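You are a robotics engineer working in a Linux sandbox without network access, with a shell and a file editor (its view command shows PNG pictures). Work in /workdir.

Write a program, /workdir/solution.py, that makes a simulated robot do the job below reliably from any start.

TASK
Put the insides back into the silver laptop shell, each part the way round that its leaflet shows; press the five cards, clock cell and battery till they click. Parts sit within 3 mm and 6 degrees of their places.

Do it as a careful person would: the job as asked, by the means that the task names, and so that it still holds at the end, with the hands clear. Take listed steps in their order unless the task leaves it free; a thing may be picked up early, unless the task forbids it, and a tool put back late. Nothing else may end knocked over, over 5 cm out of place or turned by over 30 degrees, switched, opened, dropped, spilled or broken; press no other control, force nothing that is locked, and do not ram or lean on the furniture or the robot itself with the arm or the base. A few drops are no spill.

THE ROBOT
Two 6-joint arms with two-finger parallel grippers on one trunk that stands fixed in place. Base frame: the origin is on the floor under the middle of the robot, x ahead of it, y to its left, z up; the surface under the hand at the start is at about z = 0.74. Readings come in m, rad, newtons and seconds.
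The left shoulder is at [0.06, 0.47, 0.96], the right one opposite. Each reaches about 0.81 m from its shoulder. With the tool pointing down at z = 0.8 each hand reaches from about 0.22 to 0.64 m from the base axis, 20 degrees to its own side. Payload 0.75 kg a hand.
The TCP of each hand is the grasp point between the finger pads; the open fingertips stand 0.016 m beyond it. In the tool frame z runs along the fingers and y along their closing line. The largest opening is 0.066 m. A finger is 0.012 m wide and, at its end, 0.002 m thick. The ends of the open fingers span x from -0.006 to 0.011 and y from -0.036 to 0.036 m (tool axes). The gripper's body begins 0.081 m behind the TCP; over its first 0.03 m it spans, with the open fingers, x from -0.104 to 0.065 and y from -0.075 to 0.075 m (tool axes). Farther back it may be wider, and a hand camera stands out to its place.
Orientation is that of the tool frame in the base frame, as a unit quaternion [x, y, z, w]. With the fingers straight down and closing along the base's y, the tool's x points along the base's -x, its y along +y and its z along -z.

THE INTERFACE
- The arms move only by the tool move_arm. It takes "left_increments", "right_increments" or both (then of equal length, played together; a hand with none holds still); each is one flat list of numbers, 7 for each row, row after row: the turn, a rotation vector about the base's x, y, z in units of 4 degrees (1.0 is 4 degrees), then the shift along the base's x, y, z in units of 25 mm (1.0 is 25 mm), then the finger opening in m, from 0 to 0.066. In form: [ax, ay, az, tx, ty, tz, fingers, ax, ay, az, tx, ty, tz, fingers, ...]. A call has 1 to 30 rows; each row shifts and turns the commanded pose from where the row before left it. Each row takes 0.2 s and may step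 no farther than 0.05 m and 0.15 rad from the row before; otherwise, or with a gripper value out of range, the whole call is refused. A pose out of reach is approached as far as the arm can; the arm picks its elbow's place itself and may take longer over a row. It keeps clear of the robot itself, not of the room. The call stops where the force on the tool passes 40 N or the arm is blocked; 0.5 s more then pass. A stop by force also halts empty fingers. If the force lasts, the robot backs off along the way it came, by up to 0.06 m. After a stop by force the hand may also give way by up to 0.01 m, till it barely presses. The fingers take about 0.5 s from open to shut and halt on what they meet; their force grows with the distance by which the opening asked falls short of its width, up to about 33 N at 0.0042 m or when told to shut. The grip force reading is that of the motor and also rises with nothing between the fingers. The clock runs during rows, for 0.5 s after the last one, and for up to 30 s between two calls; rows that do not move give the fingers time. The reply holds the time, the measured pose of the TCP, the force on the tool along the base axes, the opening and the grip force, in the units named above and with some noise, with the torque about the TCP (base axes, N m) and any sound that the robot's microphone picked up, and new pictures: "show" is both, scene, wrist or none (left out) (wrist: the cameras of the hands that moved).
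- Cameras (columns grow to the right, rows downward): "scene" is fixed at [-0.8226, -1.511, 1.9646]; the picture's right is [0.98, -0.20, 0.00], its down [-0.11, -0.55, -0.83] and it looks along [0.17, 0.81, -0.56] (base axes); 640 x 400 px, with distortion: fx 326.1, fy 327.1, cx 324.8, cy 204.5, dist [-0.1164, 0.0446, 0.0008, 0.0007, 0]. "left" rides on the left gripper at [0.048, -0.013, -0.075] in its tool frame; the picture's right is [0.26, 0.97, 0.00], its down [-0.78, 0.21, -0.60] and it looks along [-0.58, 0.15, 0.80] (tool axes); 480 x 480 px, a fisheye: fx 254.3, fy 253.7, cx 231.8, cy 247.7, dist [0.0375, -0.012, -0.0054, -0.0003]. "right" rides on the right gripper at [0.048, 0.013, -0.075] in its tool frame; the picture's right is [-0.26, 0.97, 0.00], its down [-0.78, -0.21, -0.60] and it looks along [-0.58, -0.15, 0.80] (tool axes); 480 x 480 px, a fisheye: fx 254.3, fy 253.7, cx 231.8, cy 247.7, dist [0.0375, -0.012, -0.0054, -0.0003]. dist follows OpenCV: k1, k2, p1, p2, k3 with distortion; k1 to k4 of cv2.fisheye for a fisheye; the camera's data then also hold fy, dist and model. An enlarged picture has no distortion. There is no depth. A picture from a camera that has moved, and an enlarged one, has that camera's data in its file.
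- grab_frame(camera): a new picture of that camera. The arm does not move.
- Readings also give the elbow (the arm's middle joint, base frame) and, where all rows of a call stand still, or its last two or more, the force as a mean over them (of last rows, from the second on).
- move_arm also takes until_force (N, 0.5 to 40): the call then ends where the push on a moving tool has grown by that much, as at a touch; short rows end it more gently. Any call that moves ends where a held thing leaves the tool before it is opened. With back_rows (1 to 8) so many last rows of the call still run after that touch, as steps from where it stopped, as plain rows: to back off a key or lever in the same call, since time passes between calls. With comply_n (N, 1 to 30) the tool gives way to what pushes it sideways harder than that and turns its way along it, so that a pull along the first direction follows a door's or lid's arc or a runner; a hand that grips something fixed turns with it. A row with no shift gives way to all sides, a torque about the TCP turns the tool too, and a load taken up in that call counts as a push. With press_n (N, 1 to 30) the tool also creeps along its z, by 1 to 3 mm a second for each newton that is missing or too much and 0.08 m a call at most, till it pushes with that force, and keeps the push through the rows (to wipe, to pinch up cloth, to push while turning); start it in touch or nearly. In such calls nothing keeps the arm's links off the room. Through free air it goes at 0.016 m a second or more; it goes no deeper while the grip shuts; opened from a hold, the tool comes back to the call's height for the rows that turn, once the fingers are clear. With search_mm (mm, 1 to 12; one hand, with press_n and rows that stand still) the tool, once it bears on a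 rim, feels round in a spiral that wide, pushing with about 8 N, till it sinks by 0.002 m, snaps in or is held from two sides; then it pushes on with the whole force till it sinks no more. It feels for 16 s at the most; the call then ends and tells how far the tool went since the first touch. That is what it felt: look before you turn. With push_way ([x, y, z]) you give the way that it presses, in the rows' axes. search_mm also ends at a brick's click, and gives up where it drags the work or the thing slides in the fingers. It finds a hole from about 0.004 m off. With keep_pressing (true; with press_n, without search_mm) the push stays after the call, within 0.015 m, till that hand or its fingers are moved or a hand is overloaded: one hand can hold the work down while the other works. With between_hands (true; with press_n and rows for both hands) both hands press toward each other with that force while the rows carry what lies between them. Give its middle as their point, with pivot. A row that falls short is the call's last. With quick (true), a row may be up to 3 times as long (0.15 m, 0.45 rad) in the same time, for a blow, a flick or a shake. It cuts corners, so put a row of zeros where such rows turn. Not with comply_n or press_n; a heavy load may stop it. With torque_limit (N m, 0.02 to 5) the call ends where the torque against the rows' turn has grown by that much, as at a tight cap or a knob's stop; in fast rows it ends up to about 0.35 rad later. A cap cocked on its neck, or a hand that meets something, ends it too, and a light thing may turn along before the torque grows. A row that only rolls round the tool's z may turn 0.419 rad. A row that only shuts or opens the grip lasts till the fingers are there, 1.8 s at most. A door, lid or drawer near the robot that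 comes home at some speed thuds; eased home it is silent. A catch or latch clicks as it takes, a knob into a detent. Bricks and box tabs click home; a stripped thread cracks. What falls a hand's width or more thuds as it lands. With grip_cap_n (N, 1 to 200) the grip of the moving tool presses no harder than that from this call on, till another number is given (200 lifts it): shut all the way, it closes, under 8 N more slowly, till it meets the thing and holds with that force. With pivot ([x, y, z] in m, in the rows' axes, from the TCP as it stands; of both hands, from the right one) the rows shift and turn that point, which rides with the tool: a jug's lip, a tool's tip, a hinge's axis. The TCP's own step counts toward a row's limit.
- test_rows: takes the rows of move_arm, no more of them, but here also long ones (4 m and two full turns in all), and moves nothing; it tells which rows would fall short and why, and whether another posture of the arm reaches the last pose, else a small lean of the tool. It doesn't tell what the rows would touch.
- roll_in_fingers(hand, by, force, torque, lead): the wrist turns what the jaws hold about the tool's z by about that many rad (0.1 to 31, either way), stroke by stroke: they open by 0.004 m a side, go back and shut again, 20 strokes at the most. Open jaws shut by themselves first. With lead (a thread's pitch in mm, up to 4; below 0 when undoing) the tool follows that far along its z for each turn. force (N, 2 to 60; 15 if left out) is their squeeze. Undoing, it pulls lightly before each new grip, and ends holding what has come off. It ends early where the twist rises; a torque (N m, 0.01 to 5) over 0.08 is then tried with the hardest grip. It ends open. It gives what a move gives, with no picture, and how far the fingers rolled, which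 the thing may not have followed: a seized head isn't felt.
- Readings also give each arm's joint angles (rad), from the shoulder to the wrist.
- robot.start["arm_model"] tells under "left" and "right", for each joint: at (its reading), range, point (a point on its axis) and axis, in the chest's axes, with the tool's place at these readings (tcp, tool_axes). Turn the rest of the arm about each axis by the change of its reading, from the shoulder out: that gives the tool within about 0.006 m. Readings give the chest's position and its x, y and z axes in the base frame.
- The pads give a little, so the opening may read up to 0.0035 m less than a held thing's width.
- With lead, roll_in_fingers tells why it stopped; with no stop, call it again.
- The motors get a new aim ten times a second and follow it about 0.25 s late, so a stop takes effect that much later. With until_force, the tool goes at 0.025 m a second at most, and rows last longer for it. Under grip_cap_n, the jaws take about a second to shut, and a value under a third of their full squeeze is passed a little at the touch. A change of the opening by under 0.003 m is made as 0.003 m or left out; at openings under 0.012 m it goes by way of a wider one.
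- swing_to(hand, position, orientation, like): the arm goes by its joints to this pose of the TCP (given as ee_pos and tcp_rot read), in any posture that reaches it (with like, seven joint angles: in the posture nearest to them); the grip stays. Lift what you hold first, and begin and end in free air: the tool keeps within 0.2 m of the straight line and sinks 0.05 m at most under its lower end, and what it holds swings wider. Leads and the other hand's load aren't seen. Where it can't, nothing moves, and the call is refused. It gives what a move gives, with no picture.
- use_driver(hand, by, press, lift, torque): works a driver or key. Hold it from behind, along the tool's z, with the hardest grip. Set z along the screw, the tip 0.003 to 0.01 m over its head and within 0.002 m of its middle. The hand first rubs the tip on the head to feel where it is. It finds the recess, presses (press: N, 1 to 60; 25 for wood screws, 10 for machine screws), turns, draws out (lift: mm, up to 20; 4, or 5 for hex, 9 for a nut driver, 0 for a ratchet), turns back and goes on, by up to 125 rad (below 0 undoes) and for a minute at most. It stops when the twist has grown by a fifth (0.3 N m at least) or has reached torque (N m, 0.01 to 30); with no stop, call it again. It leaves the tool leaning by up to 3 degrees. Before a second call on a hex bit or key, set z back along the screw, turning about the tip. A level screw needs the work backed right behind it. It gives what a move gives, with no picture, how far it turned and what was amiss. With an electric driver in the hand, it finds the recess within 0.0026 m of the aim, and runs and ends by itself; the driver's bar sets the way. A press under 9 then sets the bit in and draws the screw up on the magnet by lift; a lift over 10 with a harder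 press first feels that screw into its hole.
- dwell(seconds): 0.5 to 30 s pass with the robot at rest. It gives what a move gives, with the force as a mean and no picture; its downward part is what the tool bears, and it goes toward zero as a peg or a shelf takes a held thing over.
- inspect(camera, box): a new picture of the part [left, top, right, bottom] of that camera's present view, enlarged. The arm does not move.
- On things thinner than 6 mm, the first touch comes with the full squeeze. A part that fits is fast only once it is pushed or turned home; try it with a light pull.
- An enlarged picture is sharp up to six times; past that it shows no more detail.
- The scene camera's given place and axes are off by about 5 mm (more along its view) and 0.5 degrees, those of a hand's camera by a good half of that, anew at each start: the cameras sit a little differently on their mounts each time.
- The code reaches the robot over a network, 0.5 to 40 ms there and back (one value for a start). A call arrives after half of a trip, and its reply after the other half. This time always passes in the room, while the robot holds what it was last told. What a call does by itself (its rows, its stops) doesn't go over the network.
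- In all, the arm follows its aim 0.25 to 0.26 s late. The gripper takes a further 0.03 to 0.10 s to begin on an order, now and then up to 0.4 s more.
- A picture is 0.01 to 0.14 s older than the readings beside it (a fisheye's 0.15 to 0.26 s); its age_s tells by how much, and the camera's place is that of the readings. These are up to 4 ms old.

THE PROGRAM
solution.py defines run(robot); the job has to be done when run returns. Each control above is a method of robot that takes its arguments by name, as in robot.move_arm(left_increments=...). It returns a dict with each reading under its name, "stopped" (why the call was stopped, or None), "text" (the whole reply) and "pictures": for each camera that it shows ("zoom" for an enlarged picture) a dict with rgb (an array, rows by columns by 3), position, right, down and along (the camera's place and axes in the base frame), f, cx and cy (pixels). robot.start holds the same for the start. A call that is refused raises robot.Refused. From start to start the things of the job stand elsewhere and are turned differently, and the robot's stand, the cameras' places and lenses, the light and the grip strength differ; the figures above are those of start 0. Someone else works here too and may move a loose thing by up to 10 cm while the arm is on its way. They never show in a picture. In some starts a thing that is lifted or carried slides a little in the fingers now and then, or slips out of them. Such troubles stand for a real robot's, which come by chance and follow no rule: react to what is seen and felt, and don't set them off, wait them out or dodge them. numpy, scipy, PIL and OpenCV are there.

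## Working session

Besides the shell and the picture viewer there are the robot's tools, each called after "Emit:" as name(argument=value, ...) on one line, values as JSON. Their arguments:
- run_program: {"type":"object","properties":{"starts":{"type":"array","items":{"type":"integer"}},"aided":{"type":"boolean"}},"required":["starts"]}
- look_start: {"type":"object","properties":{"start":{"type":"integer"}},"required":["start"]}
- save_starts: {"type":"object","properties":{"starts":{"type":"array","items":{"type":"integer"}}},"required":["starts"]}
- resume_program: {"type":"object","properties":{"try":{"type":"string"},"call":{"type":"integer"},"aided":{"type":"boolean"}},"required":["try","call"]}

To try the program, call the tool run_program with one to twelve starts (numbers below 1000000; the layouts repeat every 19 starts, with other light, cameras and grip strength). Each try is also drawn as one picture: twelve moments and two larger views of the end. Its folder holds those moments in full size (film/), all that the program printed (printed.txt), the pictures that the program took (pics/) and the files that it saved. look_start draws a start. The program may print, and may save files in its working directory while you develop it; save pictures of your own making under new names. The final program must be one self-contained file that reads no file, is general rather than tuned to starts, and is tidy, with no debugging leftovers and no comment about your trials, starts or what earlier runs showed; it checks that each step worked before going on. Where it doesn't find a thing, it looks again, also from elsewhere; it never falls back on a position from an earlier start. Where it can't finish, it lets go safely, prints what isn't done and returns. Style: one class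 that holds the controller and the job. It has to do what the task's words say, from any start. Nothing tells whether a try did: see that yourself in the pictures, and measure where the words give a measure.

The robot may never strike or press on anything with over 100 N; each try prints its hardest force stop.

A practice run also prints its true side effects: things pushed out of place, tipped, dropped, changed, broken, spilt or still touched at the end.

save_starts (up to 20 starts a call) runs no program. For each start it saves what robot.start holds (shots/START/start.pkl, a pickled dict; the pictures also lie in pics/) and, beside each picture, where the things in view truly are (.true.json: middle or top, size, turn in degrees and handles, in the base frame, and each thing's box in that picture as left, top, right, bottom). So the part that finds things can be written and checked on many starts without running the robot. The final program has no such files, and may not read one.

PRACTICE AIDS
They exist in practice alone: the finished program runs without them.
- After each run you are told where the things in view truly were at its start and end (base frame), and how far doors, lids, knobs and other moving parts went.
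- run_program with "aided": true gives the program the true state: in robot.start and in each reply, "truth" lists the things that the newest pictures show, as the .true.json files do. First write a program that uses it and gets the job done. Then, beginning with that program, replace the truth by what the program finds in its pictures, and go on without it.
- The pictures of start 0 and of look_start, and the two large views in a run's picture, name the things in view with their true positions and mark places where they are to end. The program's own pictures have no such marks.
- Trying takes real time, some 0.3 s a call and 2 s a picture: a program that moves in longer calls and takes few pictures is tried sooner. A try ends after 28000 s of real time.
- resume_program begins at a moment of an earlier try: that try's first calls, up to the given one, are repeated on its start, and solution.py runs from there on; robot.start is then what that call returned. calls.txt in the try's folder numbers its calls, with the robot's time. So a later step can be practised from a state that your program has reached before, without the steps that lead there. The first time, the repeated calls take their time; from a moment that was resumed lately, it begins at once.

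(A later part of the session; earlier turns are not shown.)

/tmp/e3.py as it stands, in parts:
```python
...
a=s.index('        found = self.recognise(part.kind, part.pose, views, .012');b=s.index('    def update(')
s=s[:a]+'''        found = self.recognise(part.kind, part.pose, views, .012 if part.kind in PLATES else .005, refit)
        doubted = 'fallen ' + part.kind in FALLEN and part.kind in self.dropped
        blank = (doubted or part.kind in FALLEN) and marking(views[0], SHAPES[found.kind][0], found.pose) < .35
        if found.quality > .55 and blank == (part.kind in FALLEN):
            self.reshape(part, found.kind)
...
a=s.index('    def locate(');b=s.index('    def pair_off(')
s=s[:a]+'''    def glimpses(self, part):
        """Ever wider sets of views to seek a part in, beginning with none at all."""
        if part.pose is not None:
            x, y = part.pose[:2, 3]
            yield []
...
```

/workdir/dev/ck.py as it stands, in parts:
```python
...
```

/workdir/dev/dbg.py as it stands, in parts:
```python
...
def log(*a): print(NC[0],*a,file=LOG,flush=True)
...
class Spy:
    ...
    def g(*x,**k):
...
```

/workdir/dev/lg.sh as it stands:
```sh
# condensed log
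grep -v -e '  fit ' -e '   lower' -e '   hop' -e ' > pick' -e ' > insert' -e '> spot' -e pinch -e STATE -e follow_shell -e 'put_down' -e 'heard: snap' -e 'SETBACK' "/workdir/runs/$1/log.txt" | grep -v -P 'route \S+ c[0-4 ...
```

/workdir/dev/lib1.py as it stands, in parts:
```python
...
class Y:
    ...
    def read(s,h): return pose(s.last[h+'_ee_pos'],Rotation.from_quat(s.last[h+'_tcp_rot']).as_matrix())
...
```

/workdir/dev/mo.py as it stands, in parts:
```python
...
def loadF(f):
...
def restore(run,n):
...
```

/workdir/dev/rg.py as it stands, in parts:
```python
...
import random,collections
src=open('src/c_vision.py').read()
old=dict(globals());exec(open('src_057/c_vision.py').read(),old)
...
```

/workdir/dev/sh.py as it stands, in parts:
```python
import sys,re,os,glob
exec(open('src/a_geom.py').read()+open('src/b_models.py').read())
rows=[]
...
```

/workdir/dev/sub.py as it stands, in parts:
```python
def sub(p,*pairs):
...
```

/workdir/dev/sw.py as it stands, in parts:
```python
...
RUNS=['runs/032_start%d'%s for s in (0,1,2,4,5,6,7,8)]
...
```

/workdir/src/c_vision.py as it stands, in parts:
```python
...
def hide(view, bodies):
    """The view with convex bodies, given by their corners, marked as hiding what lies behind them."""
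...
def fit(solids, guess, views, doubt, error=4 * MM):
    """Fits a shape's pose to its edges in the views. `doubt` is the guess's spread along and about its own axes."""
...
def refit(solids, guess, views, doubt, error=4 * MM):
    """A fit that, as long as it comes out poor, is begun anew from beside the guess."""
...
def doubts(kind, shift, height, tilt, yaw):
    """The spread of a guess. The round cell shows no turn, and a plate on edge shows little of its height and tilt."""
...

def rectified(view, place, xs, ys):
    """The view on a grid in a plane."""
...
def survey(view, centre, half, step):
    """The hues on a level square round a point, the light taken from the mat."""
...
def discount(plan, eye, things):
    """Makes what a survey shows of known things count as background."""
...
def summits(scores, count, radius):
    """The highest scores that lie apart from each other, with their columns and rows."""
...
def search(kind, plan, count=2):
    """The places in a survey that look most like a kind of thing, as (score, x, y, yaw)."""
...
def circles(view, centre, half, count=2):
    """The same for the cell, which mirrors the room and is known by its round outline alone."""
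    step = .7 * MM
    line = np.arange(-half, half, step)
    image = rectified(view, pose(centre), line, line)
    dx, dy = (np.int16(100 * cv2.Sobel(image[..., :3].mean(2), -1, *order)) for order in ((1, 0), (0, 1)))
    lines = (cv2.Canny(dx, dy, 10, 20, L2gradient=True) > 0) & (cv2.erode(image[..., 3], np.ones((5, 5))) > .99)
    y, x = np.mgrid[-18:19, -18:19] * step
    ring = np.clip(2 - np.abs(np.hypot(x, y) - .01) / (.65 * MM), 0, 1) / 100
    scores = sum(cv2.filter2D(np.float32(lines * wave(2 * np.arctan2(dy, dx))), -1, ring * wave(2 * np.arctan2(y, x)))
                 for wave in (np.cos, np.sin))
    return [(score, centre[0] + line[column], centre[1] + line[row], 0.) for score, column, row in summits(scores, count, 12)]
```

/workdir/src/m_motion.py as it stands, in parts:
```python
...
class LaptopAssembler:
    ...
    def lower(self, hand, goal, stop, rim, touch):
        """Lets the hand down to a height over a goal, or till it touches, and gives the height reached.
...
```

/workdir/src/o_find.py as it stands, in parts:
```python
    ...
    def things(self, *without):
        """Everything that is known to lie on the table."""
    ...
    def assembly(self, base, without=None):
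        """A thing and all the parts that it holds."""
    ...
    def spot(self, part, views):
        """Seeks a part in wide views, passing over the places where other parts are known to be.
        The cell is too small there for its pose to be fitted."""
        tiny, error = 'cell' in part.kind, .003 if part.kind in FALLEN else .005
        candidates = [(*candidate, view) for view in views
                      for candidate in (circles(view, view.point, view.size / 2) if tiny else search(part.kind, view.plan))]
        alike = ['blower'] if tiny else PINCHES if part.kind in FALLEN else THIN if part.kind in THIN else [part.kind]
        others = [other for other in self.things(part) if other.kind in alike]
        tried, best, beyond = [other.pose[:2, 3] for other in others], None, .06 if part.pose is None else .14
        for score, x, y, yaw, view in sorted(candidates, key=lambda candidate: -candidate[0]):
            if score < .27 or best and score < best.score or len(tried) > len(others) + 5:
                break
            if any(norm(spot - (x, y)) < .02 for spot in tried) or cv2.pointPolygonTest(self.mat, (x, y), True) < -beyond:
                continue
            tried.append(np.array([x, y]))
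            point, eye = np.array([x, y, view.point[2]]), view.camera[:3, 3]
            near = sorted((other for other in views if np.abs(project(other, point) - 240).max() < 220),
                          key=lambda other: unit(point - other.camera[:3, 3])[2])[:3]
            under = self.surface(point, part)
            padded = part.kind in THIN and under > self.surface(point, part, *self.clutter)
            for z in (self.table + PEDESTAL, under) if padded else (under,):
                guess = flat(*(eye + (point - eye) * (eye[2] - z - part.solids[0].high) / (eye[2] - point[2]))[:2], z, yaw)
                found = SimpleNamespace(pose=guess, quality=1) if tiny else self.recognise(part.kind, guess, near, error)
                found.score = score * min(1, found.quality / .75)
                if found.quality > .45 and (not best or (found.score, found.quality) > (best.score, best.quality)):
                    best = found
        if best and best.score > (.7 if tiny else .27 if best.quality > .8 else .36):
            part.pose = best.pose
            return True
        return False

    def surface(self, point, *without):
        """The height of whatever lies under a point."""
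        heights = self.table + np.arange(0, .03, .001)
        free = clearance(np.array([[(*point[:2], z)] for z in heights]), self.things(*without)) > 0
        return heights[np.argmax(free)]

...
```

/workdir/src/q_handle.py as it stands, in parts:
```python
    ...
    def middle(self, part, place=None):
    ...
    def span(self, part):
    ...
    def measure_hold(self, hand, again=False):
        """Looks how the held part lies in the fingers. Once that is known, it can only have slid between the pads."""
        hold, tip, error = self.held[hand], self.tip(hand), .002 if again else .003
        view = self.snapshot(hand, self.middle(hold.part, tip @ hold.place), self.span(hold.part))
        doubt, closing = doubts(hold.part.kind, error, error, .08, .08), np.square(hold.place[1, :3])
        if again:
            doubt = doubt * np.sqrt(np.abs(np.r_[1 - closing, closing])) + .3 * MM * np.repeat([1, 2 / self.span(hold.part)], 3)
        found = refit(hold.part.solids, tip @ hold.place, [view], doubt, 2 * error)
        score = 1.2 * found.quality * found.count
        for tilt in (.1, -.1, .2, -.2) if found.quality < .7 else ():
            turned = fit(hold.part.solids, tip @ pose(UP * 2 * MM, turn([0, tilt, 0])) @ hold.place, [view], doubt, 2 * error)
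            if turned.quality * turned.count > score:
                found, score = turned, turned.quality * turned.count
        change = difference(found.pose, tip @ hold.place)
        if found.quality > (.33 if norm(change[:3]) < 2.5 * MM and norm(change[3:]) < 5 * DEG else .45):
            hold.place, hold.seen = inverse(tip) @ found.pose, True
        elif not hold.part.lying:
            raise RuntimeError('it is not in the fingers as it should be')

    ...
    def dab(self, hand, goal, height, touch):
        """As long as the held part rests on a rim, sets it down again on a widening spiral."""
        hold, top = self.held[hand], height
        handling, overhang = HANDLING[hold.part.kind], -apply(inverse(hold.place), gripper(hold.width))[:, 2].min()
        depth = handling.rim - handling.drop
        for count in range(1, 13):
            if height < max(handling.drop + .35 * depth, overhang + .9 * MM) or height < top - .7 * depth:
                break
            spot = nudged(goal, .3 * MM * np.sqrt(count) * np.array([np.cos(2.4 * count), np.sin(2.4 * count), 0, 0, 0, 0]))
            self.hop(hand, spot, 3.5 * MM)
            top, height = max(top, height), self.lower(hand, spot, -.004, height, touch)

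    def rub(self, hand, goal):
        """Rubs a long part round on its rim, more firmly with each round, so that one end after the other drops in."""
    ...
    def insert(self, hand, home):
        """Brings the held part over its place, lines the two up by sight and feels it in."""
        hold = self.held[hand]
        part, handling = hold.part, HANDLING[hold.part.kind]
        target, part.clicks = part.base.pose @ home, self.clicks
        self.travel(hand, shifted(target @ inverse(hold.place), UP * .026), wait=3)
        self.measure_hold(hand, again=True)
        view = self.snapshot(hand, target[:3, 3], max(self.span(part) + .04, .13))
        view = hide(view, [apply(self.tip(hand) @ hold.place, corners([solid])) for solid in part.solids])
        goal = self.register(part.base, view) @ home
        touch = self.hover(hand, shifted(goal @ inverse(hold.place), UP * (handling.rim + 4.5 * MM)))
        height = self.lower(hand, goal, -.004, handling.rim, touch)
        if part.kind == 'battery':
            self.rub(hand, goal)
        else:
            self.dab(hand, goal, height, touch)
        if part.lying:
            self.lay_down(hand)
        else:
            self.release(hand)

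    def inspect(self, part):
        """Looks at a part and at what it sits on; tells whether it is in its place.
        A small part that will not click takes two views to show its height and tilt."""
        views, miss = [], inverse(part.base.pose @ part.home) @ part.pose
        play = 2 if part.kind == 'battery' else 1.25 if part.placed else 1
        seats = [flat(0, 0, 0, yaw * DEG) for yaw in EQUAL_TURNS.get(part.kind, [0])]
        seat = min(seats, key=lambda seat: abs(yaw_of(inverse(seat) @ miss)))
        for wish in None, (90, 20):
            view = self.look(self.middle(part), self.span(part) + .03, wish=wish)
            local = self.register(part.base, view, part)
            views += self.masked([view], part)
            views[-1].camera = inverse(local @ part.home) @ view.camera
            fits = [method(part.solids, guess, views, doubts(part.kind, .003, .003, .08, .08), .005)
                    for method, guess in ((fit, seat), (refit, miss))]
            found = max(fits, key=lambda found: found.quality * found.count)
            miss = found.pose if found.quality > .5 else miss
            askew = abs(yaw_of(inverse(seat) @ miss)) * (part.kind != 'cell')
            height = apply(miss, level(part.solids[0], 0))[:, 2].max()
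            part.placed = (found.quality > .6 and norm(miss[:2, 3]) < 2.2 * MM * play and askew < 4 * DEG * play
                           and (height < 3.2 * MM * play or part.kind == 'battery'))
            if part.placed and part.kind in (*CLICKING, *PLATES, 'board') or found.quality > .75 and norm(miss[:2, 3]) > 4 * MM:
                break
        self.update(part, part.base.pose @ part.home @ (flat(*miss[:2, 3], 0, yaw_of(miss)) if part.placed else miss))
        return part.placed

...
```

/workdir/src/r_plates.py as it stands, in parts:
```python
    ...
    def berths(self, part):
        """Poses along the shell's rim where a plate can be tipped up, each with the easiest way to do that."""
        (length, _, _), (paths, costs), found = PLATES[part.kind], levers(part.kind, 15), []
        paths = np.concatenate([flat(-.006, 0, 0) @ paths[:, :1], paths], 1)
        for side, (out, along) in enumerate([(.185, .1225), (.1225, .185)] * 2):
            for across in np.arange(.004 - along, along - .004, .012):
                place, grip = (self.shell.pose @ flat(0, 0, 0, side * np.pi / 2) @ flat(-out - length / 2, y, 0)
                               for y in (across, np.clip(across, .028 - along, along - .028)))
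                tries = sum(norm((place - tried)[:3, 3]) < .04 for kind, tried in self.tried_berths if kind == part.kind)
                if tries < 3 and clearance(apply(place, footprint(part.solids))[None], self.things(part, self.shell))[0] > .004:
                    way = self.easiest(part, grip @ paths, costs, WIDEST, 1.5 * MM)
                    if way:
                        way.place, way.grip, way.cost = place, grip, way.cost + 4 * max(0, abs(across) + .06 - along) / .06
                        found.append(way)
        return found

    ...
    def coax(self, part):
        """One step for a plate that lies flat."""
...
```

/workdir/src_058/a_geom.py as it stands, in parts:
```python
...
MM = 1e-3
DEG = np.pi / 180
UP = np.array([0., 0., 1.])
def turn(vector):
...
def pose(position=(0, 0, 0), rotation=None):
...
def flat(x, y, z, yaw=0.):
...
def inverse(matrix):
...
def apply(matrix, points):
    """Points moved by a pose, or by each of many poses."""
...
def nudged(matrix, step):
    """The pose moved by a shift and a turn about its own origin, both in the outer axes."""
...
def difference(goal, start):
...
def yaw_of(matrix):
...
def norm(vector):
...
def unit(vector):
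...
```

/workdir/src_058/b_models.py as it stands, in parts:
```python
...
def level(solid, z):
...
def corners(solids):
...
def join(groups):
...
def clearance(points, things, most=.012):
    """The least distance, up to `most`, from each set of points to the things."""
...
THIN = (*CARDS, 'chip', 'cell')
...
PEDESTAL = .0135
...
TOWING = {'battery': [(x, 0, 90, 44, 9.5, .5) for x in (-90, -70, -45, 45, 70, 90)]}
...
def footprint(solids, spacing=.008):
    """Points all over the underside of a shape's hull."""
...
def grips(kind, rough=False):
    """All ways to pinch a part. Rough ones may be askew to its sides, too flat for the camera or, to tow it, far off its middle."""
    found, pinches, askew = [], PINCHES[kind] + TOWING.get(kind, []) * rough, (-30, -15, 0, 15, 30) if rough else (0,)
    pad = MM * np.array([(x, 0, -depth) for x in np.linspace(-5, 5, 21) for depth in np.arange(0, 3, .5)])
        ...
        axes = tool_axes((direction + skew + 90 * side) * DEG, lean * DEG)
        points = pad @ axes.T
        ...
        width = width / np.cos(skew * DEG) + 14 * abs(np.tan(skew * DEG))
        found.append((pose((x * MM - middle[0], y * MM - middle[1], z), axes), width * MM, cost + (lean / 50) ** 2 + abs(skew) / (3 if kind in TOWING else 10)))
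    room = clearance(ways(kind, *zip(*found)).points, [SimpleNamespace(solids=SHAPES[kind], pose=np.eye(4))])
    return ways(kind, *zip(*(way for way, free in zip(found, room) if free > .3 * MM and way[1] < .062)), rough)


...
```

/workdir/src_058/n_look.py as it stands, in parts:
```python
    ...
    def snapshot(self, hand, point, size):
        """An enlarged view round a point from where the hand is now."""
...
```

```bash
cd /workdir && rm -rf src_059 && cp -r src src_059 && python3 - <<'E'
exec(open('dev/sub.py').read())
sub('src/q_handle.py',
'''        view = self.snapshot(hand, self.middle(hold.part, tip @ hold.place), self.span(hold.part))
        doubt, closing = doubts(hold.part.kind, error, error, .08, .08), np.square(hold.place[1, :3])
''','''        guess, solids, trust = tip @ hold.place, hold.part.solids, np.ones(6)
        view = self.snapshot(hand, self.middle(hold.part, guess), self.span(hold.part))
        if hold.part.kind == 'hinge':
            view, solids, trust[2:] = hide(view, [apply(guess, corners([solid])) for solid in solids[3:]]), solids[:3], .3
        doubt, closing = doubts(hold.part.kind, error, error, .08, .08), np.square(hold.place[1, :3])
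''',
'''        found = refit(hold.part.solids, tip @ hold.place, [view], doubt, 2 * error)
        score = 1.2 * found.quality * found.count
        for tilt in (.1, -.1, .2, -.2) if found.quality < .7 else ():
            turned = fit(hold.part.solids, tip @ pose(UP * 2 * MM, turn([0, tilt, 0])) @ hold.place, [view], doubt, 2 * error)
            if turned.quality * turned.count > score:
                found, score = turned, turned.quality * turned.count
        change = difference(found.pose, tip @ hold.place)
''','''        found = refit(solids, guess, [view], doubt * trust, 2 * error)
        score = 1.2 * found.quality * found.count
        for tilt in (0, .1, -.1, .2, -.2) if found.quality < .7 else ():
            slid = fit(solids, tip @ pose(UP * 2 * MM, turn([0, tilt, 0])) @ hold.place, [view], doubt, 2 * error)
            if slid.quality > .55 and slid.quality * slid.count > score:
                found, score = slid, slid.quality * slid.count
        change = difference(found.pose, guess)
''',
'''"""As long as the held part rests on a rim, sets it down again on a widening spiral."""''',
'''"""As long as the held part rests on a rim, sets it down again on a widening spiral; gives the height reached."""''',
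'''self.lower(hand, spot, -.004, height, touch)
''','''self.lower(hand, spot, -.004, height, touch)
        return height
''',
'''        else:
            self.dab(hand, goal, height, touch)
''','''        elif self.dab(hand, goal, height, touch) > .8 * handling.rim and part.kind == 'hinge':
            raise RuntimeError('it does not go on to its pins')
''',
'''            height = apply(miss, level(part.solids[0], 0))[:, 2].max()
''','''            height = (apply(miss, corners(part.solids)) - corners(part.solids))[:, 2].max()
''')
sub('src/b_models.py',
'''        found.append((pose((x * MM - middle[0], y * MM - middle[1], z), axes), width * MM, cost + (lean / 50) ** 2 + abs(skew) / (3 if kind in TOWING else 10)))
''','''        hidden = kind == 'hinge' and axes[0, 0] > .5 and lean < -20
        cost += (lean / 50) ** 2 + abs(skew) / (3 if kind in TOWING else 10) + 6 * hidden
        found.append((pose((x * MM - middle[0], y * MM - middle[1], z), axes), width * MM, cost))
''')
sub('src/r_plates.py','self.things(part, self.shell))[0] > .004','self.things(part, *self.assembly(self.shell)))[0] > .004')
E
cat > /tmp/c.py <<'E'
__name__='x';exec(open('dev/mo.py').read())
def circ(view, centre, half, count=2,mode=1):
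    step = .7 * MM
    line = np.arange(-half, half, step)
    image = rectified(view, pose(centre), line, line)
    dx, dy = (100 * cv2.Sobel(image[..., :3], -1, *order) for order in ((1, 0), (0, 1)))
    if mode==1:
        strongest = (dx * dx + dy * dy).argmax(2)[..., None]
        dx, dy = (np.int16(np.take_along_axis(slope, strongest, 2)[..., 0]) for slope in (dx, dy))
    elif mode==2:
        dx,dy=np.int16(dx[...,1]),np.int16(dy[...,1])
    else: dx,dy=np.int16(dx.mean(2)),np.int16(dy.mean(2))
    lines = (cv2.Canny(dx, dy, 10, 20, L2gradient=True) > 0) & (cv2.erode(image[..., 3], np.ones((5, 5))) > .99)
    y, x = np.mgrid[-18:19, -18:19] * step
    ring = np.clip(2 - np.abs(np.hypot(x, y) - .01) / (.65 * MM), 0, 1) / 100
    scores = sum(cv2.filter2D(np.float32(lines * wave(2 * np.arctan2(dy, dx))), -1, ring * wave(2 * np.arctan2(y, x)))
                 for wave in (np.cos, np.sin))
    return [(score, centre[0] + line[column], centre[1] + line[row], 0.) for score, column, row in summits(scores, count, 12)]
for r in sorted(glob.glob('runs/05[89]*')):
    f=sorted(glob.glob(r+'/V*.pkl'))[0];V,n,shell,truth=loadF(f)
    import json
    out=[]
    for mode in (0,1,2):
        c=sorted([c for v in V for c in circ(v,v.point,v.size/2,2,mode)],key=lambda c:-c[0]);u=[]
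        for s in c:
            if all(np.hypot(s[1]-t[1],s[2]-t[2])>.025 for t in u): u.append(s)
        out.append(' '.join('%.2f(%d,%d)'%(s[0],s[1]*1e3,s[2]*1e3) for s in u[:3]))
    print(r[5:],' | '.join(out))
E
python3 /tmp/c.py
```

```text
058_start23 0.97(452,-311) 0.63(734,-87) 0.61(699,-166) | 0.99(452,-311) 0.64(452,-243) 0.64(699,-166) | 0.99(452,-311) 0.64(734,-87) 0.61(699,-166)
058_start26 1.01(438,-337) 0.71(267,-428) 0.65(775,104) | 1.03(438,-337) 0.65(775,104) 0.65(736,-48) | 1.03(438,-337) 0.67(268,-425) 0.64(775,104)
058_start27 1.03(434,-402) 1.01(252,501) 0.62(314,-411) | 1.04(434,-402) 1.02(252,501) 0.62(432,-339) | 1.04(434,-402) 1.01(252,501) 0.66(314,-411)
058_start28 0.99(579,-346) 0.74(768,109) 0.66(771,-12) | 1.03(576,-345) 0.74(768,109) 0.65(797,41) | 1.03(576,-345) 0.74(768,109) 0.67(275,-86)
058_start29 1.05(385,-348) 1.04(215,501) 0.73(760,-141) | 1.05(385,-348) 1.04(215,501) 0.69(760,-141) | 1.05(385,-348) 1.04(215,501) 0.72(760,-141)
058_start30 0.76(448,-269) 0.71(442,-204) 0.64(319,-290) | 0.99(448,-269) 0.68(442,-204) 0.63(713,-243) | 0.70(448,-269) 0.64(713,-242) 0.61(563,457)
058_start31 1.06(446,-273) 0.63(291,-257) 0.62(683,207) | 1.07(446,-273) 0.63(444,-211) 0.62(678,32) | 1.07(446,-273) 0.63(291,-257) 0.62(683,207)
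058_start32 1.03(435,-313) 0.64(234,607) 0.63(438,-252) | 1.02(435,-313) 0.67(437,-247) 0.64(234,607) | 1.02(435,-313) 0.65(234,607) 0.62(620,-405)
058_start33 1.06(438,-395) 0.69(846,-144) 0.66(733,-59) | 1.05(438,-395) 0.68(733,-59) 0.68(846,-144) | 1.05(438,-395) 0.70(846,-144) 0.65(733,-59)
058_start37 0.79(496,-395) 0.65(401,-447) 0.64(731,121) | 1.04(496,-395) 0.65(762,-103) 0.64(731,121) | 0.81(496,-395) 0.64(731,121) 0.64(413,-432)
058_start38 1.02(330,525) 1.00(575,-354) 0.67(758,218) | 1.02(330,525) 0.99(575,-354) 0.67(758,218) | 1.03(330,525) 0.99(575,-354) 0.68(758,218)
058_start40 1.05(279,459) 1.03(494,-395) 0.64(733,-107) | 1.05(279,459) 1.03(494,-395) 0.68(495,-327) | 1.04(279,459) 1.03(494,-395) 0.65(735,104)
059_start26 1.02(437,-336) 0.66(700,-130) 0.64(736,-47) | 1.02(437,-336) 0.65(736,-47) 0.65(700,-130) | 1.02(437,-336) 0.66(700,-130) 0.63(268,-428)
059_start27 1.01(439,-407) 0.94(252,501) 0.65(315,-409) | 0.98(435,-402) 0.97(252,501) 0.61(691,-61) | 0.98(435,-402) 0.94(252,501) 0.66(317,-412)
059_start30 0.82(448,-269) 0.64(713,-243) 0.64(440,-197) | 0.99(448,-269) 0.66(713,-242) 0.66(444,-196) | 0.76(448,-269) 0.64(713,-242) 0.61(444,-196)
059_start31 1.03(447,-273) 0.63(683,207) 0.63(774,319) | 1.03(447,-273) 0.63(774,319) 0.63(683,207) | 1.03(447,-273) 0.64(774,319) 0.63(683,207)
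059_start32 1.00(434,-314) 0.62(691,134) 0.60(234,608) | 1.00(434,-314) 0.61(691,134) 0.60(438,-252) | 1.00(434,-314) 0.63(691,134) 0.63(622,-406)
059_start38 1.06(575,-354) 1.03(330,525) 0.67(759,218) | 1.06(575,-354) 1.03(330,525) 0.69(759,218) | 1.06(575,-354) 1.04(330,525) 0.68(759,218)
059_start40 1.06(279,460) 1.02(495,-395) 0.62(724,-362) | 1.05(279,460) 1.02(495,-390) 0.63(724,-362) | 1.06(279,460) 1.03(495,-390) 0.63(423,-291)
```

```bash
cd /workdir && python3 - <<'E'
exec(open('dev/sub.py').read())
sub('src/c_vision.py',
'''    dx, dy = (np.int16(100 * cv2.Sobel(image[..., :3].mean(2), -1, *order)) for order in ((1, 0), (0, 1)))
''','''    slopes = np.array([100 * cv2.Sobel(image[..., :3], -1, *order) for order in ((1, 0), (0, 1))])
    dx, dy = np.int16(np.take_along_axis(slopes, np.square(slopes).sum(0).argmax(2)[None, ..., None], 3)[..., 0])
''')
sub('src/o_find.py',
'''        others = [other for other in self.things(part) if other.kind in alike]
        tried, best, beyond = [other.pose[:2, 3] for other in others], None, .06 if part.pose is None else .14
''','''        taken = [(other.pose[:2, 3], .006 if other.placed and other.kind in THIN else .02) for other in self.things(part) if other.kind in alike]
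        tried, best, beyond = [], None, .06 if part.pose is None else .14
''',
'''len(tried) > len(others) + 5:''','''len(tried) > 5:''',
'''            if any(norm(spot - (x, y)) < .02 for spot in tried) or cv2''','''            if any(norm(spot - (x, y)) < radius for spot, radius in taken + tried) or cv2''',
'''            tried.append(np.array([x, y]))
''','''            tried.append((np.array([x, y]), .02))
''',
'''            under = self.surface(point, part)
            padded = part.kind in THIN and under > self.surface(point, part, *self.clutter)
            for z in (self.table + PEDESTAL, under) if padded else (under,):
''','''            under, top = (self.surface(points, part) for points in (point, apply(flat(x, y, 0, yaw), .7 * footprint(part.solids))))
            padded = part.kind in THIN and under > self.surface(point, part, *self.clutter)
            for z in [self.table + PEDESTAL] * int(padded) + [under] + [top] * int(top > under + .003 and part.kind in self.dropped):
''',
'''best.score > (.7 if tiny''','''best.score > (.75 if tiny''',
'''    def surface(self, point, *without):
        """The height of whatever lies under a point."""
        heights = self.table + np.arange(0, .03, .001)
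        free = clearance(np.array([[(*point[:2], z)] for z in heights]), self.things(*without)) > 0
''','''    def surface(self, points, *without):
        """The height of whatever lies under a point or under several."""
        heights = self.table + np.arange(0, .03, .001)
        free = clearance(np.atleast_2d(points) * (1, 1, 0) + heights[:, None, None] * UP, self.things(*without)) > 0
''')
E
bash dev/mk.sh dev/dbg.py dev/job.py dev/full1.py; cat dev/ce.py | head -20; python3 dev/ck.py 2>&1 | tail -40; bash dev/lg.sh 059_start38 150 | head -80
```

```text
2175 solution.py
exec(open('dev/off.py').read())
def loadS(r):
    f=sorted(glob.glob(r+'/V*.pkl'))[0]
    V,n,shell,truth=pickle.load(open(f,'rb'));out=[]
    for d in V:
        rgb,m=d['image'];out.append(SimpleNamespace(**{**d,'image':np.dstack([tones(rgb),m.astype(np.float32)])}))
    l=0
    for v in out: l=v.light=daylight(v.image,l)
    return out,n,shell,truth
SETS=sorted({f.rsplit('/',1)[0] for f in glob.glob('runs/*/V*.pkl')})
def setup(r):
    V,n,shell,truth=loadS(r);a=offline(int(r.split('start')[1])%19);a.shell.pose=shell;a.table=shell[2,3]
    for v in V: v.plan=survey(v,v.point,.19,.001)
    a.chart(V);return a,V
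525 cell True [299.55  15.28 744.05]
525 fallen cell True [299.55  15.28 744.05]
579 cell True [299.55  15.29 744.05]
579 fallen cell True [299.55  15.29 744.05]
runs/057_start1/mark0579.pkl 0.90 [-11.1 -15.3] mark 0.024
runs/057_start1/mark0581.pkl 0.88 [-13.9 -12.5] mark 0.025
runs/057_start1/mark0585.pkl 1.06 [0.1 0.2] mark 0.019
runs/057_start1/mark0587.pkl 1.04 [0.1 0.1] mark 0.018
runs/057_start1/mark0603.pkl 0.87 [-11.1 -16. ] mark 0.026
runs/057_start1/mark0605.pkl 0.79 [-10.4 -16.7] mark 0.026
runs/057_start1/mark0609.pkl 1.04 [0.1 0.1] mark 0.295
runs/057_start13/mark0540.pkl 0.92 [-0.6  0. ] mark 0.337
runs/058_start29/mark0418.pkl 1.05 [0.1 0.1] mark 0.165
runs/058_start31/mark0443.pkl 0.90 [0.1 0.1] mark 0.013
runs/058_start31/mark0459.pkl 0.19 [ 7.8 -0.6] mark 0.067
runs/058_start31/mark0527.pkl 0.37 [-30.    7.1] mark 0.260
runs/058_start31/mark0536.pkl 0.30 [-30.    1.5] mark 0.061
runs/059_start30/mark1752.pkl 1.02 [0.1 0.1] mark 0.134
runs/059_start32/mark0448.pkl 1.02 [0.1 0.1] mark 0.222
0  > calibrate
45  > sweep
83   at [331.2 523.6 1.6 | 0.2 -0.1 -94.6] ([0.321, 0.521, 0.745], -95.0, 0)
119    inspect blower True [-0.6 -0.6 -0.0 | -0.7 0.0 0.1][-0.6 -0.6 -0.0 | -0.0 0.0 0.1]
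121   at [300.6 -314.0 1.5 | 0.1 -0.3 -153.5] ([0.287, -0.315, 0.747], -154.0, 0)
121    route jack c4.5 right w12 tip[-0.   0.3  7.5] lean12 RELAY [333.3 0.9 4.4 | 0.0 -0.0 6.0] 
130    route jack c4.1 right w12 tip[ 1.1  2.1 13.4] lean24 RELAY [331.2 20.8 4.4 | 0.0 -0.0 6.0] 
153   at [330.9 23.7 4.0 | 0.1 -0.4 5.6] ([0.32, 0.023, 0.751], 5.0, 0)
186    inspect jack True [-0.3 0.1 0.2 | -0.1 -0.3 0.2][-0.3 0.1 -0.0 | 0.0 -0.0 0.2]
188   at [385.9 355.5 0.1 | -0.1 0.0 -88.8] ([0.376, 0.353, 0.748], -89.0, 0) ([0.433, -0.375, 0.744], -38.0, 0)
221    inspect board True [-0.6 -0.6 -0.8 | 0.5 0.0 0.0][-0.6 -0.6 0.0 | -0.0 -0.0 0.0]
223   at [671.9 -413.3 15.6 | 0.2 -0.3 5.3] ([0.657, -0.416, 0.755], 5.0, 0)
258    inspect chip True [0.0 -0.1 -0.6 | 0.5 -0.1 -0.2][0.0 -0.1 -0.0 | -0.0 0.0 -0.2]
260   at [569.7 422.9 4.5 | -1.2 -1.3 -86.0] ([0.56, 0.419, 0.753], -86.0, 0)
299    inspect pipe True [0.0 -0.1 -2.0 | 1.0 -1.0 0.7][-0.1 -0.1 0.0 | -0.0 0.0 0.6]
301   at [651.0 -218.1 13.3 | -0.1 -0.3 -84.6] ([0.639, -0.221, 0.754], -85.0, 0)
301    route memory c8.4 right w30 tip[-0.   2.6  1.7] lean24 RELAY [383.1 -426.5 0.4 | 0.0 -0.0 6.3] 
309    route memory c7.7 right w30 tip[0.6 2.3 2.1] lean24 RELAY [383.1 -426.5 0.4 | 0.0 0.0 -173.7] 
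326   at [381.6 -427.4 1.0 | -1.1 -0.3 -172.8] ([0.367, -0.429, 0.741], -173.0, 0)
353    inspect memory True [-0.3 0.0 1.5 | -0.6 -0.1 0.1][-0.3 0.0 0.0 | -0.0 0.0 0.1]
359    press memory True
361   at [657.9 -282.7 13.1 | -0.5 -0.4 95.3] ([0.389, 0.052, 0.754], 96.0, 0)
361    route memory c8.8 right w30 tip[-0.  -1.7  1.2] lean18 RELAY [332.2 0.7 4.4 | 0.0 0.0 -174.0] 
371    route memory c8.2 right w30 tip[-0.5 -1.4  1.9] lean18 RELAY [332.2 0.7 4.4 | 0.0 0.0 -174.0] 
374    STOPPED stopped in row 12 (right hand): the held thing left the tool; the commanded pose is now the measured one
374 LETGO RuntimeError: it slipped out of the fingers
379    examine memory False q0.12 [367.1 -23.0 4.6 | -0.2 0.3 -152.0] [([0.389, 0.052, 0.754], 96.0, 0)]
381    examine fallen memory False q0.12 [354.7 -28.9 8.5 | -1.0 -0.4 -150.7] [([0.389, 0.052, 0.754], 96.0, 0)]
386  > sweep
422 LETGO RuntimeError: it was not found
426   at [572.6 -354.6 14.4 | 0.0 -0.0 0.0]
450    STOPPED stopped in row 3 (right hand): the held thing left the tool; the commanded pose is now the measured one
456    inspect cell True [-0.2 0.3 1.4 | -0.2 -1.1 -134.8][-0.2 0.3 0.0 | -0.0 0.0 -135.0]
461    press cell True
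464   at [566.5 -291.9 13.8 | 0.1 -0.1 95.5]
496    inspect modem True [0.0 0.0 1.5 | 0.3 -0.6 -0.1][0.0 0.0 0.0 | 0.0 -0.0 -0.1]
500    press modem True
502   at [559.8 -227.5 13.5 | 0.3 0.7 -84.5]
539    inspect radio True [-0.1 -0.1 0.8 | 0.1 1.8 -0.4][-0.1 -0.1 0.0 | -0.0 -0.0 -0.4]
543    press radio True
545   at [668.1 -345.0 13.2 | 0.1 -0.0 -84.6]
545    route storage c8.3 right w22 tip[0.  0.8 0.7] lean-12 RELAY [381.1 -426.1 0.4 | -0.0 -0.0 156.0] 
555    route storage c7.1 right w22 tip[-0.4  0.2  0.3] lean-12 RELAY [381.1 -426.1 0.4 | -0.0 -0.0 156.0] 
572   at [381.4 -425.9 1.5 | 0.7 0.6 156.3]
619    STOPPED stopped in row 4 (right hand): the held thing left the tool; the commanded pose is now the measured one
621    inspect storage True [1.7 -1.1 -2.5 | -0.2 -0.5 -0.1][1.8 0.1 0.0 | 0.0 -0.0 -0.1]
630    STOPPED stopped in row 3 (left hand): the force on the tool passed its limit at 40 N (the readings are from after the stop); the commanded pose
631    press storage True
633   at [447.8 -373.3 1.3 | 0.2 0.6 -37.5] ([0.433, -0.375, 0.744], -38.0, 0)
633    route port c5.0 right w34 tip[4.9 0.  3. ] lean6 RELAY [329.2 20.0 4.4 | 0.0 0.0 -174.1] 
641    route port c4.8 right w34 tip[4.5 0.3 3.1] lean7 RELAY [329.2 20.0 4.4 | 0.0 0.0 -174.1] 
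659   at [329.1 19.5 4.8 | 1.5 0.4 -173.8] ([0.319, 0.019, 0.748], -174.0, 0)
702    inspect port True [0.3 0.2 0.2 | -0.2 0.1 -0.2][0.3 0.2 0.0 | 0.0 0.0 -0.2]
704   at [298.0 -406.4 0.6 | -0.3 -0.1 92.6] ([0.283, -0.407, 0.744], 92.0, 0)
704    route reader c5.7 right w33 tip[-6.9 -4.   5. ] lean30 RELAY [396.6 127.0 4.4 | -0.0 -0.0 36.1] 
712    route reader c5.2 right w33 tip[-6.9 -4.2  5.4] lean29 RELAY [396.6 127.0 4.4 | -0.0 -0.0 36.1] 
739   at [398.5 126.7 4.0 | -0.0 0.2 36.3] ([0.388, 0.125, 0.748], 36.0, 0)
774    STOPPED stopped in row 4 (left hand): the held thing left the tool; the commanded pose is now the measured one
779    inspect reader True [-0.2 -0.1 -0.4 | -0.8 -0.2 0.1][-0.2 -0.1 0.0 | -0.0 0.0 0.1]
779  > sweep
818   at [454.0 502.8 0.9 | -0.6 0.7 -86.3] ([0.444, 0.5, 0.745], -87.0, 0)
823    shove left 125.2 to [446.9 379.0 0.9 | -0.5 0.8 -102.8]
825   at [445.2 376.1 0.8 | -0.3 0.8 -102.9] ([0.435, 0.374, 0.745], -103.0, 0)
831    shove left 125.9 to [436.3 252.2 0.8 | -0.4 0.7 -83.8]
833   at [435.1 252.1 0.5 | -0.4 0.7 -83.8] ([0.425, 0.25, 0.745], -84.0, 0)
833  > stand_up caddy
846   at [438.6 216.3 0.4 | 0.0 -0.0 -84.8] ([0.429, 0.214, 0.775], 95.0, 90)
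846    route upright caddy c4.0 left w9 tip[ 0.  0. 48.] lean0 RELAY [332.7 -5.0 4.4 | 0.0 -0.0 5.8] 
855    route upright caddy c3.8 left w9 tip[-0.4  0.3 49. ] lean-0 RELAY [330.7 14.9 4.4 | 0.0 -0.0 5.8] 
874   at [326.0 15.0 4.4 | -0.0 -0.0 5.7] ([0.316, 0.013, 0.779], -176.0, 90)
874    route upright caddy c0.6 right w9 tip[-0.   0.1 48.5] lean6 
884    route upright caddy c0.3 right w9 tip[ 0.5  0.2 49.6] lean6 
900  > lay_down right
907    inspect caddy False [-3.0 0.1 3.8 | -0.6 6.3 -1.2][-3.0 0.1 3.8 | -0.6 6.3 -1.2]
909   at [503.2 -113.7 8.0 | -5.3 4.2 94.8] ([0.492, -0.116, 0.752], 95.0, 6)
909  > nudge caddy
916    shove right 6.0 to [502.6 -107.8 8.0 | -5.3 4.2 94.8]
918    inspect caddy True [-0.6 0.4 -1.2 | -1.1 2.3 -0.2][-0.6 0.4 -0.0 | -0.0 0.0 -0.2]
920   at [403.2 -255.3 -0.3 | 0.3 -0.4 90.5] ([0.39, -0.257, 0.747], -90.0, 0)
920  > make_room drive
```

```bash
cd /workdir && ls runs/059_start38/V* && cat > /tmp/c.py <<'E'
__name__='x';exec(open('dev/mo.py').read())
import time
r='runs/059_start38'
for f in sorted(glob.glob(r+'/V*.pkl'))[1:3]:
    V,n,shell,truth=loadF(f);a=restore(r,n)
    p=[p for p in a.parts if p.kind=='memory'][1];a.dropped.add('memory')
    for v in V: v.plan=survey(v,v.point,.19,.001);discount(v.plan,v.camera[:3,3],a.assembly(a.shell)+a.bare)
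    p.pose=None;t=time.time()
    _r=a.recognise
    def rec(k,g,*x): 
        f=_r(k,g,*x);print('  ',g[:3,3]*1e3,'q%.2f'%f.quality,f.pose[:3,3]*1e3);return f
    a.recognise=rec
    print(n,a.spot(p,V),None if p.pose is None else p.pose[:3,3]*1e3,time.time()-t)
E
python3 /tmp/c.py; grep -i memory runs/059_start38/*.txt | grep -v log.txt | tail -3 | cut -c1-300; ls runs/059_start38 | grep -v -e '^fit' -e '^state' | head -30
```

```text
runs/059_start38/V0081.pkl
runs/059_start38/V0422.pkl
runs/059_start38/V0816.pkl
   [382.9  -30.46 758.45] q0.82 [383.07 -32.45 760.99]
422 True [383.07 -32.45 760.99] 2.1061365604400635
   [389.78 -33.76 760.45] q0.86 [391.89 -37.59 760.52]
816 True [391.89 -37.59 760.52] 1.9508306980133057
runs/059_start38/printed.txt:t=3305 NOT DONE: [('memory', 'it was not found'), ('drive', 'it would not go into its place'), ('speaker', 'its turn did not come'), ('speaker', 'its turn did not come'), ('battery', 'its turn did not come'), ('hinge', 'its turn did not come'), ('hinge', 'its turn did no
V0081.pkl
V0422.pkl
V0816.pkl
calls.txt
film
film.png
log.txt
pics
printed.txt
solution.py
```

```bash
cd /workdir && bash dev/lg.sh 059_start26 150 | grep -n -A60 'inspect caddy True' | head -90; cat dev/pl2.py
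```

```text
52:695    inspect caddy True [0.5 -0.0 1.1 | -0.4 1.1 0.0][0.5 -0.0 0.0 | -0.0 -0.0 -0.0]
53-697   at [274.7 -219.9 -1.6 | 0.1 0.1 -179.1] ([0.275, -0.223, 0.747], 1.0, 0)
54-702 LETGO RuntimeError: the fingers met something beside it
55-706   at [274.6 -219.9 -1.8 | 0.1 0.1 -179.1] ([0.275, -0.223, 0.747], 1.0, 0)
56-711    shove right 76.1 to [275.0 -291.6 -1.8 | -0.1 -0.1 163.1]
57-713   at [279.5 -286.8 -1.5 | -0.1 0.0 167.2] ([0.28, -0.29, 0.747], -13.0, 0)
58-719    shove right 34.5 to [308.4 -292.6 -1.5 | -0.1 0.0 154.9]
59-721   at [305.5 -295.1 -1.3 | -0.2 0.0 155.6] ([0.306, -0.298, 0.747], -25.0, 0)
60-726    shove right 59.1 to [277.9 -335.5 -1.3 | -0.1 0.1 131.5]
61-728   at [276.7 -333.2 -1.3 | -0.1 -0.0 132.4] ([0.277, -0.336, 0.747], -48.0, 0)
62-733    shove right 33.6 to [262.1 -306.6 -1.3 | -0.1 0.0 124.3]
63-735   at [259.0 -308.0 -1.5 | -0.0 -0.0 124.5] ([0.259, -0.311, 0.747], -56.0, 0)
64-740    shove right 15.3 to [256.8 -293.4 -1.5 | -0.0 -0.0 123.1]
65-742   at [251.1 -294.5 -1.6 | -0.1 0.0 123.3] ([0.251, -0.297, 0.747], -57.0, 0)
66-747    shove right 39.6 to [223.8 -313.3 -1.6 | -0.1 0.0 107.7]
67-749   at [221.1 -311.5 -1.6 | -0.3 0.0 108.0] ([0.222, -0.314, 0.747], -72.0, 0)
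68-749  > make_room drive
69-749 LETGO RuntimeError: there is no way to bring it to its place
70-753   at [221.0 -311.3 -1.7 | -0.2 -0.1 108.0] ([0.222, -0.314, 0.747], -72.0, 0)
71-753  > make_room drive
72-753 LETGO RuntimeError: there is no way to bring it to its place
73-757   at [221.5 -311.7 -1.7 | -0.2 0.0 108.0] ([0.222, -0.314, 0.747], -72.0, 0)
74-757  > make_room drive
75-757 LETGO RuntimeError: there is no way to bring it to its place
76-761   at [221.2 -311.4 -2.0 | -0.4 0.1 108.0] ([0.222, -0.314, 0.747], -72.0, 0)
77-761  > make_room drive
78-761 LETGO RuntimeError: there is no way to bring it to its place
79-765   at [221.0 -311.4 -1.8 | -0.2 0.0 108.0] ([0.222, -0.314, 0.747], -72.0, 0)
80-765  > make_room drive
81-765 LETGO RuntimeError: there is no way to bring it to its place
82-769   at [221.1 -311.4 -1.8 | -0.1 0.0 108.0] ([0.222, -0.314, 0.747], -72.0, 0)
83-769  > make_room drive
84-769 LETGO RuntimeError: there is no way to bring it to its place
85-773   at [221.0 -311.5 -1.7 | -0.2 0.0 108.0] ([0.222, -0.314, 0.747], -72.0, 0)
86-773  > make_room drive
87-773 LETGO RuntimeError: there is no way to bring it to its place
88-777   at [705.0 317.0 -3.2 | 0.2 -0.1 -113.5] ([0.708, 0.312, 0.746], 66.0, 0) ([0.625, -0.225, 0.746], -72.0, 0)
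89-815    inspect speaker True [0.1 0.1 0.0 | 0.7 0.2 -0.2][0.1 0.1 0.0 | 0.0 0.0 -0.2]
90-817   at [625.0 -220.7 1.1 | -0.1 -0.0 -72.1] ([0.487, 0.157, 0.75], 90.0, 0) ([0.625, -0.225, 0.746], -72.0, 0)
91-848    inspect speaker True [-0.2 0.2 0.0 | -0.6 -0.2 0.0][-0.2 0.2 0.0 | -0.0 -0.0 0.0]
92-851   at [591.5 -38.9 -0.4 | 0.5 -0.6 109.8] ([0.592, -0.043, 0.749], 109.0, 0)
93-851    route battery c6.3 left w44 tip[89.3  0.  12. ] lean30 RELAY [551.5 201.1 -0.4 | 0.4 -0.7 94.8] TOW
94-867   at [550.2 197.7 0.1 | 0.4 -1.1 94.0] ([0.553, 0.193, 0.749], 94.0, 0)
95-893    inspect battery True [0.1 0.7 4.6 | 0.8 -3.7 0.6][0.1 0.7 -0.0 | 0.0 0.0 0.6]
96-901    press battery True
97-901  > review
98-908    inspect jack True [-1.3 -0.3 0.0 | 0.2 4.0 -0.4][-1.3 -0.3 0.0 | -0.0 -0.0 -0.4]
99-914    inspect pipe True [0.3 -0.1 -1.3 | -0.8 -1.0 0.4][0.2 -0.1 0.0 | 0.0 0.0 0.4]
100-920    inspect port True [-0.4 -0.2 0.5 | 0.4 0.1 -0.1][-0.4 -0.2 0.0 | -0.0 -0.0 -0.1]
101-926    inspect reader True [-0.1 -0.3 0.1 | -0.8 0.1 -0.4][-0.1 -0.3 -0.0 | 0.0 0.0 -0.4]
102:928    inspect caddy True [0.6 0.5 -0.7 | -0.5 0.4 -0.2][0.6 0.5 0.0 | -0.0 0.0 -0.2]
103-932    inspect speaker True [0.4 0.2 -0.1 | 0.8 0.3 -0.4][0.4 0.2 0.0 | -0.0 -0.0 -0.4]
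104-938    inspect speaker True [0.0 0.2 -0.0 | -0.5 -0.3 -0.3][0.0 0.3 -0.0 | 0.0 0.0 -0.4]
105-938  > sweep
106-976   at [221.2 -311.2 -1.6 | -0.3 0.0 108.0] ([0.222, -0.314, 0.747], -72.0, 0)
107-976  > make_room drive
108-976 LETGO RuntimeError: there is no way to bring it to its place
109-982   at [221.1 -311.5 -1.5 | -0.1 -0.0 108.0] ([0.222, -0.314, 0.747], -72.0, 0)
110-982  > make_room drive
111-982 LETGO RuntimeError: there is no way to bring it to its place
112-986   at [221.2 -311.5 -1.8 | 0.0 -0.3 108.0] ([0.222, -0.314, 0.747], -72.0, 0)
113-986  > make_room drive
114-986 LETGO RuntimeError: there is no way to bring it to its place
115-990   at [221.5 -311.4 -1.7 | -0.1 -0.2 108.0] ([0.222, -0.314, 0.747], -72.0, 0)
116-990  > make_room drive
117-990 LETGO RuntimeError: there is no way to bring it to its place
118-994   at [221.3 -311.4 -1.8 | -0.2 -0.1 108.0] ([0.222, -0.314, 0.747], -72.0, 0)
119-994  > make_room drive
120-994 LETGO RuntimeError: there is no way to bring it to its place
121-998   at [221.6 -311.4 -1.8 | -0.3 -0.2 108.0] ([0.222, -0.314, 0.747], -72.0, 0)
122-998  > make_room drive
123-998 LETGO RuntimeError: there is no way to bring it to its place
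124-1002   at [221.1 -311.4 -1.7 | -0.2 -0.0 108.0] ([0.222, -0.314, 0.747], -72.0, 0)
125-1002  > make_room drive
126-1002 LETGO RuntimeError: there is no way to bring it to its place
127-1006   at [221.1 -311.3 -1.8 | -0.2 -0.0 108.0] ([0.222, -0.314, 0.747], -72.0, 0)
128-1006  > make_room drive
129-1006 LETGO RuntimeError: there is no way to bring it to its place
130-1008  > review
131-1013    inspect jack True [-1.2 -0.2 0.2 | 0.1 3.8 -0.4][-0.8 -0.1 0.0 | 0.0 0.0 -0.3]
132-1019    inspect pipe True [0.2 -0.1 -1.3 | -1.0 -1.0 0.4][0.2 -0.1 0.0 | 0.0 -0.0 0.4]
133-1025    inspect port True [-0.3 -0.2 0.4 | 0.3 -0.1 -0.0][-0.3 -0.2 -0.0 | 0.0 -0.0 -0.0]
134-1029    inspect reader True [-0.0 -0.4 -0.2 | 0.5 0.1 -0.3][-0.0 -0.4 0.0 | 0.0 -0.0 -0.3]
135:1033    inspect caddy True [0.8 0.1 -0.3 | -0.6 -0.4 -0.0][0.8 0.1 0.0 | 0.0 -0.0 -0.0]
136-1037    inspect speaker True [0.4 0.2 -0.1 | 0.9 0.2 -0.5][0.4 0.2 0.0 | 0.0 0.0 -0.5]
137-1043    inspect speaker True [-0.0 0.2 -0.1 | -0.3 0.1 -0.2][-0.0 0.2 -0.0 | 0.0 0.0 -0.2]
138-1043  > sweep
139-1081   at [221.0 -311.4 -1.5 | -0.2 -0.1 108.0] ([0.222, -0.314, 0.747], -72.0, 0)
140-1081  > make_room drive
141-1081 LETGO RuntimeError: there is no way to bring it to its place
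# offline push planning from saved states
__name__='x';exec(open('dev/mo.py').read())
import re,os
for run in sys.argv[1:]:
    if not os.path.exists(run+'/log.txt'): continue
    L=open(run+'/log.txt').read();o=run[5:]
    for kind in PLATES:
        m=re.search(r'(\d+) STATE %s t'%kind,L)
        if not m: continue
        a=restore(run,int(m[1]));vars(a).setdefault('tried_berths',[]);vars(a).setdefault('dropped',set());p=[p for p in a.parts if p.kind==kind][0];seq=[p.pose];t=time.process_time();lens=[]
        a.stand_up=lambda p,b:seq.append(None)
        def shove(p,way):
            p.pose=way.places[-1]@inverse(way.places[0])@p.pose;seq.append(p.pose);lens.append(int(1e3*norm((way.places[-1]-way.places[0])[:3,3])))
        def mr(p): raise RuntimeError('no way')
        a.make_room=mr;a.shove=shove
        try:
            while seq[-1] is not None and len(seq)<12: a.coax(p)
            o+=' | %s %s'%(kind,lens)
        except RuntimeError as e: o+=' | %s FAIL %s %s'%(kind,lens,e)
        o+=' %.0fs'%(time.process_time()-t)
    print(o,flush=True)
```

```bash
cd /workdir && ls runs/059_start26/V*; python3 dev/mo.py runs/059_start26/V06*.pkl; ls runs | grep -E 'start(7|26|45)$'
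```

```text
runs/059_start26/V0080.pkl
runs/059_start26/V0632.pkl
runs/059_start26/V0974.pkl
runs/059_start26/V1079.pkl
runs/059_start26/V1184.pkl
runs/059_start26/V1441.pkl
032_start7
048_start7
049_start7
050_start7
052_start7
058_start26
059_start26
```

View /tmp/a.png

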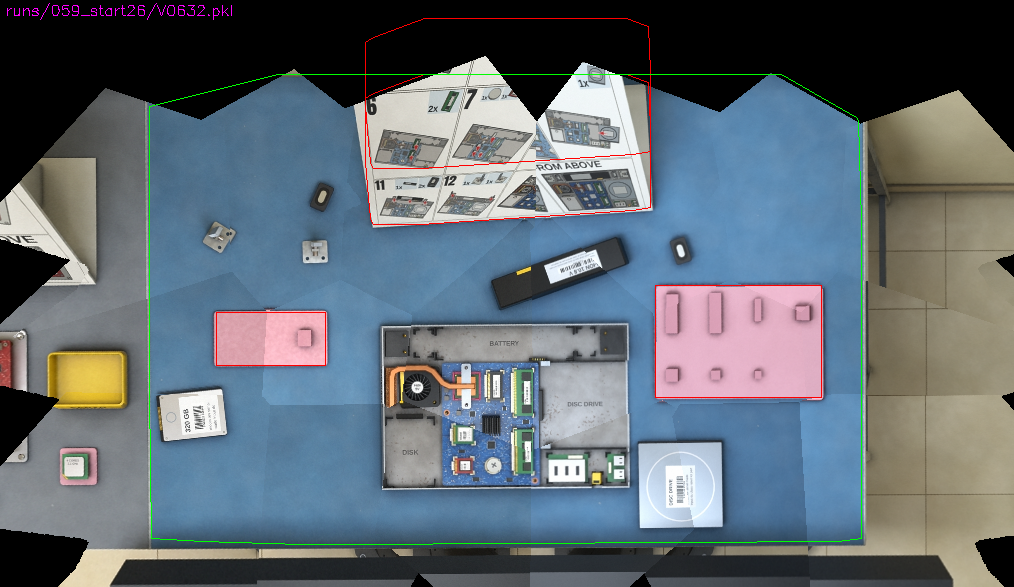

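```bash
cd /workdir && cat dev/off.py; cat > dev/pl3.py <<'E'
# offline push planning with noise: pl3.py SEEDS KINDS RUNS
__name__='x';exec(open('dev/mo.py').read())
import re,os,time
for run in sys.argv[3:]:
    if not os.path.exists(run+'/log.txt'): continue
    L=open(run+'/log.txt').read()
    for kind in sys.argv[2].split(','):
      m=re.search(r'(\d+) STATE %s t'%kind,L)
      if not m: continue
      for seed in range(int(sys.argv[1])):
        rng=np.random.default_rng(seed)
        a=restore(run,int(m[1]));vars(a).setdefault('tried_berths',[]);vars(a).setdefault('dropped',set());p=[p for p in a.parts if p.kind==kind][0]
        p.pose=nudged(p.pose,rng.normal(size=6)*(.003,.003,0,0,0,.02)*(seed>0));seq=[p.pose];t=time.process_time()
        a.stand_up=lambda p,b:seq.append(None)
        def shove(p,way):
            new=way.places[-1]@inverse(way.places[0])@p.pose;d=difference(new,p.pose)
            s=min(1,norm(d[:3])/.05)
            new=nudged(new,np.r_[rng.normal(size=2)*.003*s,0,0,0,-d[5]*rng.uniform(0,.25)+rng.normal()*.01])
            for _ in range(20):
                if clearance(apply(new,footprint(p.solids))[None],a.things(p))[0]>0: break
                new=nudged(new,np.r_[-unit(d[:3])*.001,0,0,0])
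            p.pose=new;seq.append(p.pose)
        def mr(p): raise RuntimeError('no way')
        a.make_room=mr;a.shove=shove;o='ok'
        try:
            while seq[-1] is not None and len(seq)<16: a.coax(p)
        except RuntimeError as e: o='FAIL'
        print(run[5:],kind,o,len(seq)-2,'%.0fs'%(time.process_time()-t),' '.join('(%d,%d,%d)'%(*s[:2,3]*1e3,yaw_of(s)/DEG) for s in seq if s is not None),flush=True)
E
python3 dev/pl3.py 4 drive runs/059_start26
```

```text
exec(open('dev/sw.py').read())
exec(''.join(open(f).read() for f in sorted(glob.glob('src/[m-z]_*.py'))))
def offline(start):
    return LaptopAssembler(SimpleNamespace(Refused=KeyError,start=pickle.load(open('shots/%d/start.pkl'%start,'rb'))))
def draw(a,im,step=.001):
    px=lambda p:np.int32(np.c_[.8-p[:,1],.85-p[:,0]]/step)
    for t in a.things():
        for s in t.solids[:1] if t.kind in('leaflet','shell','board') else t.solids: cv2.polylines(im,[px(apply(t.pose,level(s,s.high)))],True,(255,0,255))
    cv2.polylines(im,[px(a.mat[:,0])],True,(255,255,0));return im
059_start26 drive FAIL 2 64s (274,-219,-179) (278,-288,164) (307,-295,156) (260,-272,131)
059_start26 drive ok 5 86s (275,-217,-178) (286,-320,-174) (302,-243,159) (280,-288,136) (321,-357,100) (324,-214,92)
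059_start26 drive ok 5 61s (275,-221,-177) (265,-321,164) (301,-265,145) (282,-290,138) (324,-358,96) (321,-214,91)
059_start26 drive ok 5 45s (280,-227,-179) (264,-325,167) (299,-265,146) (279,-290,136) (314,-398,91) (322,-214,91)
```

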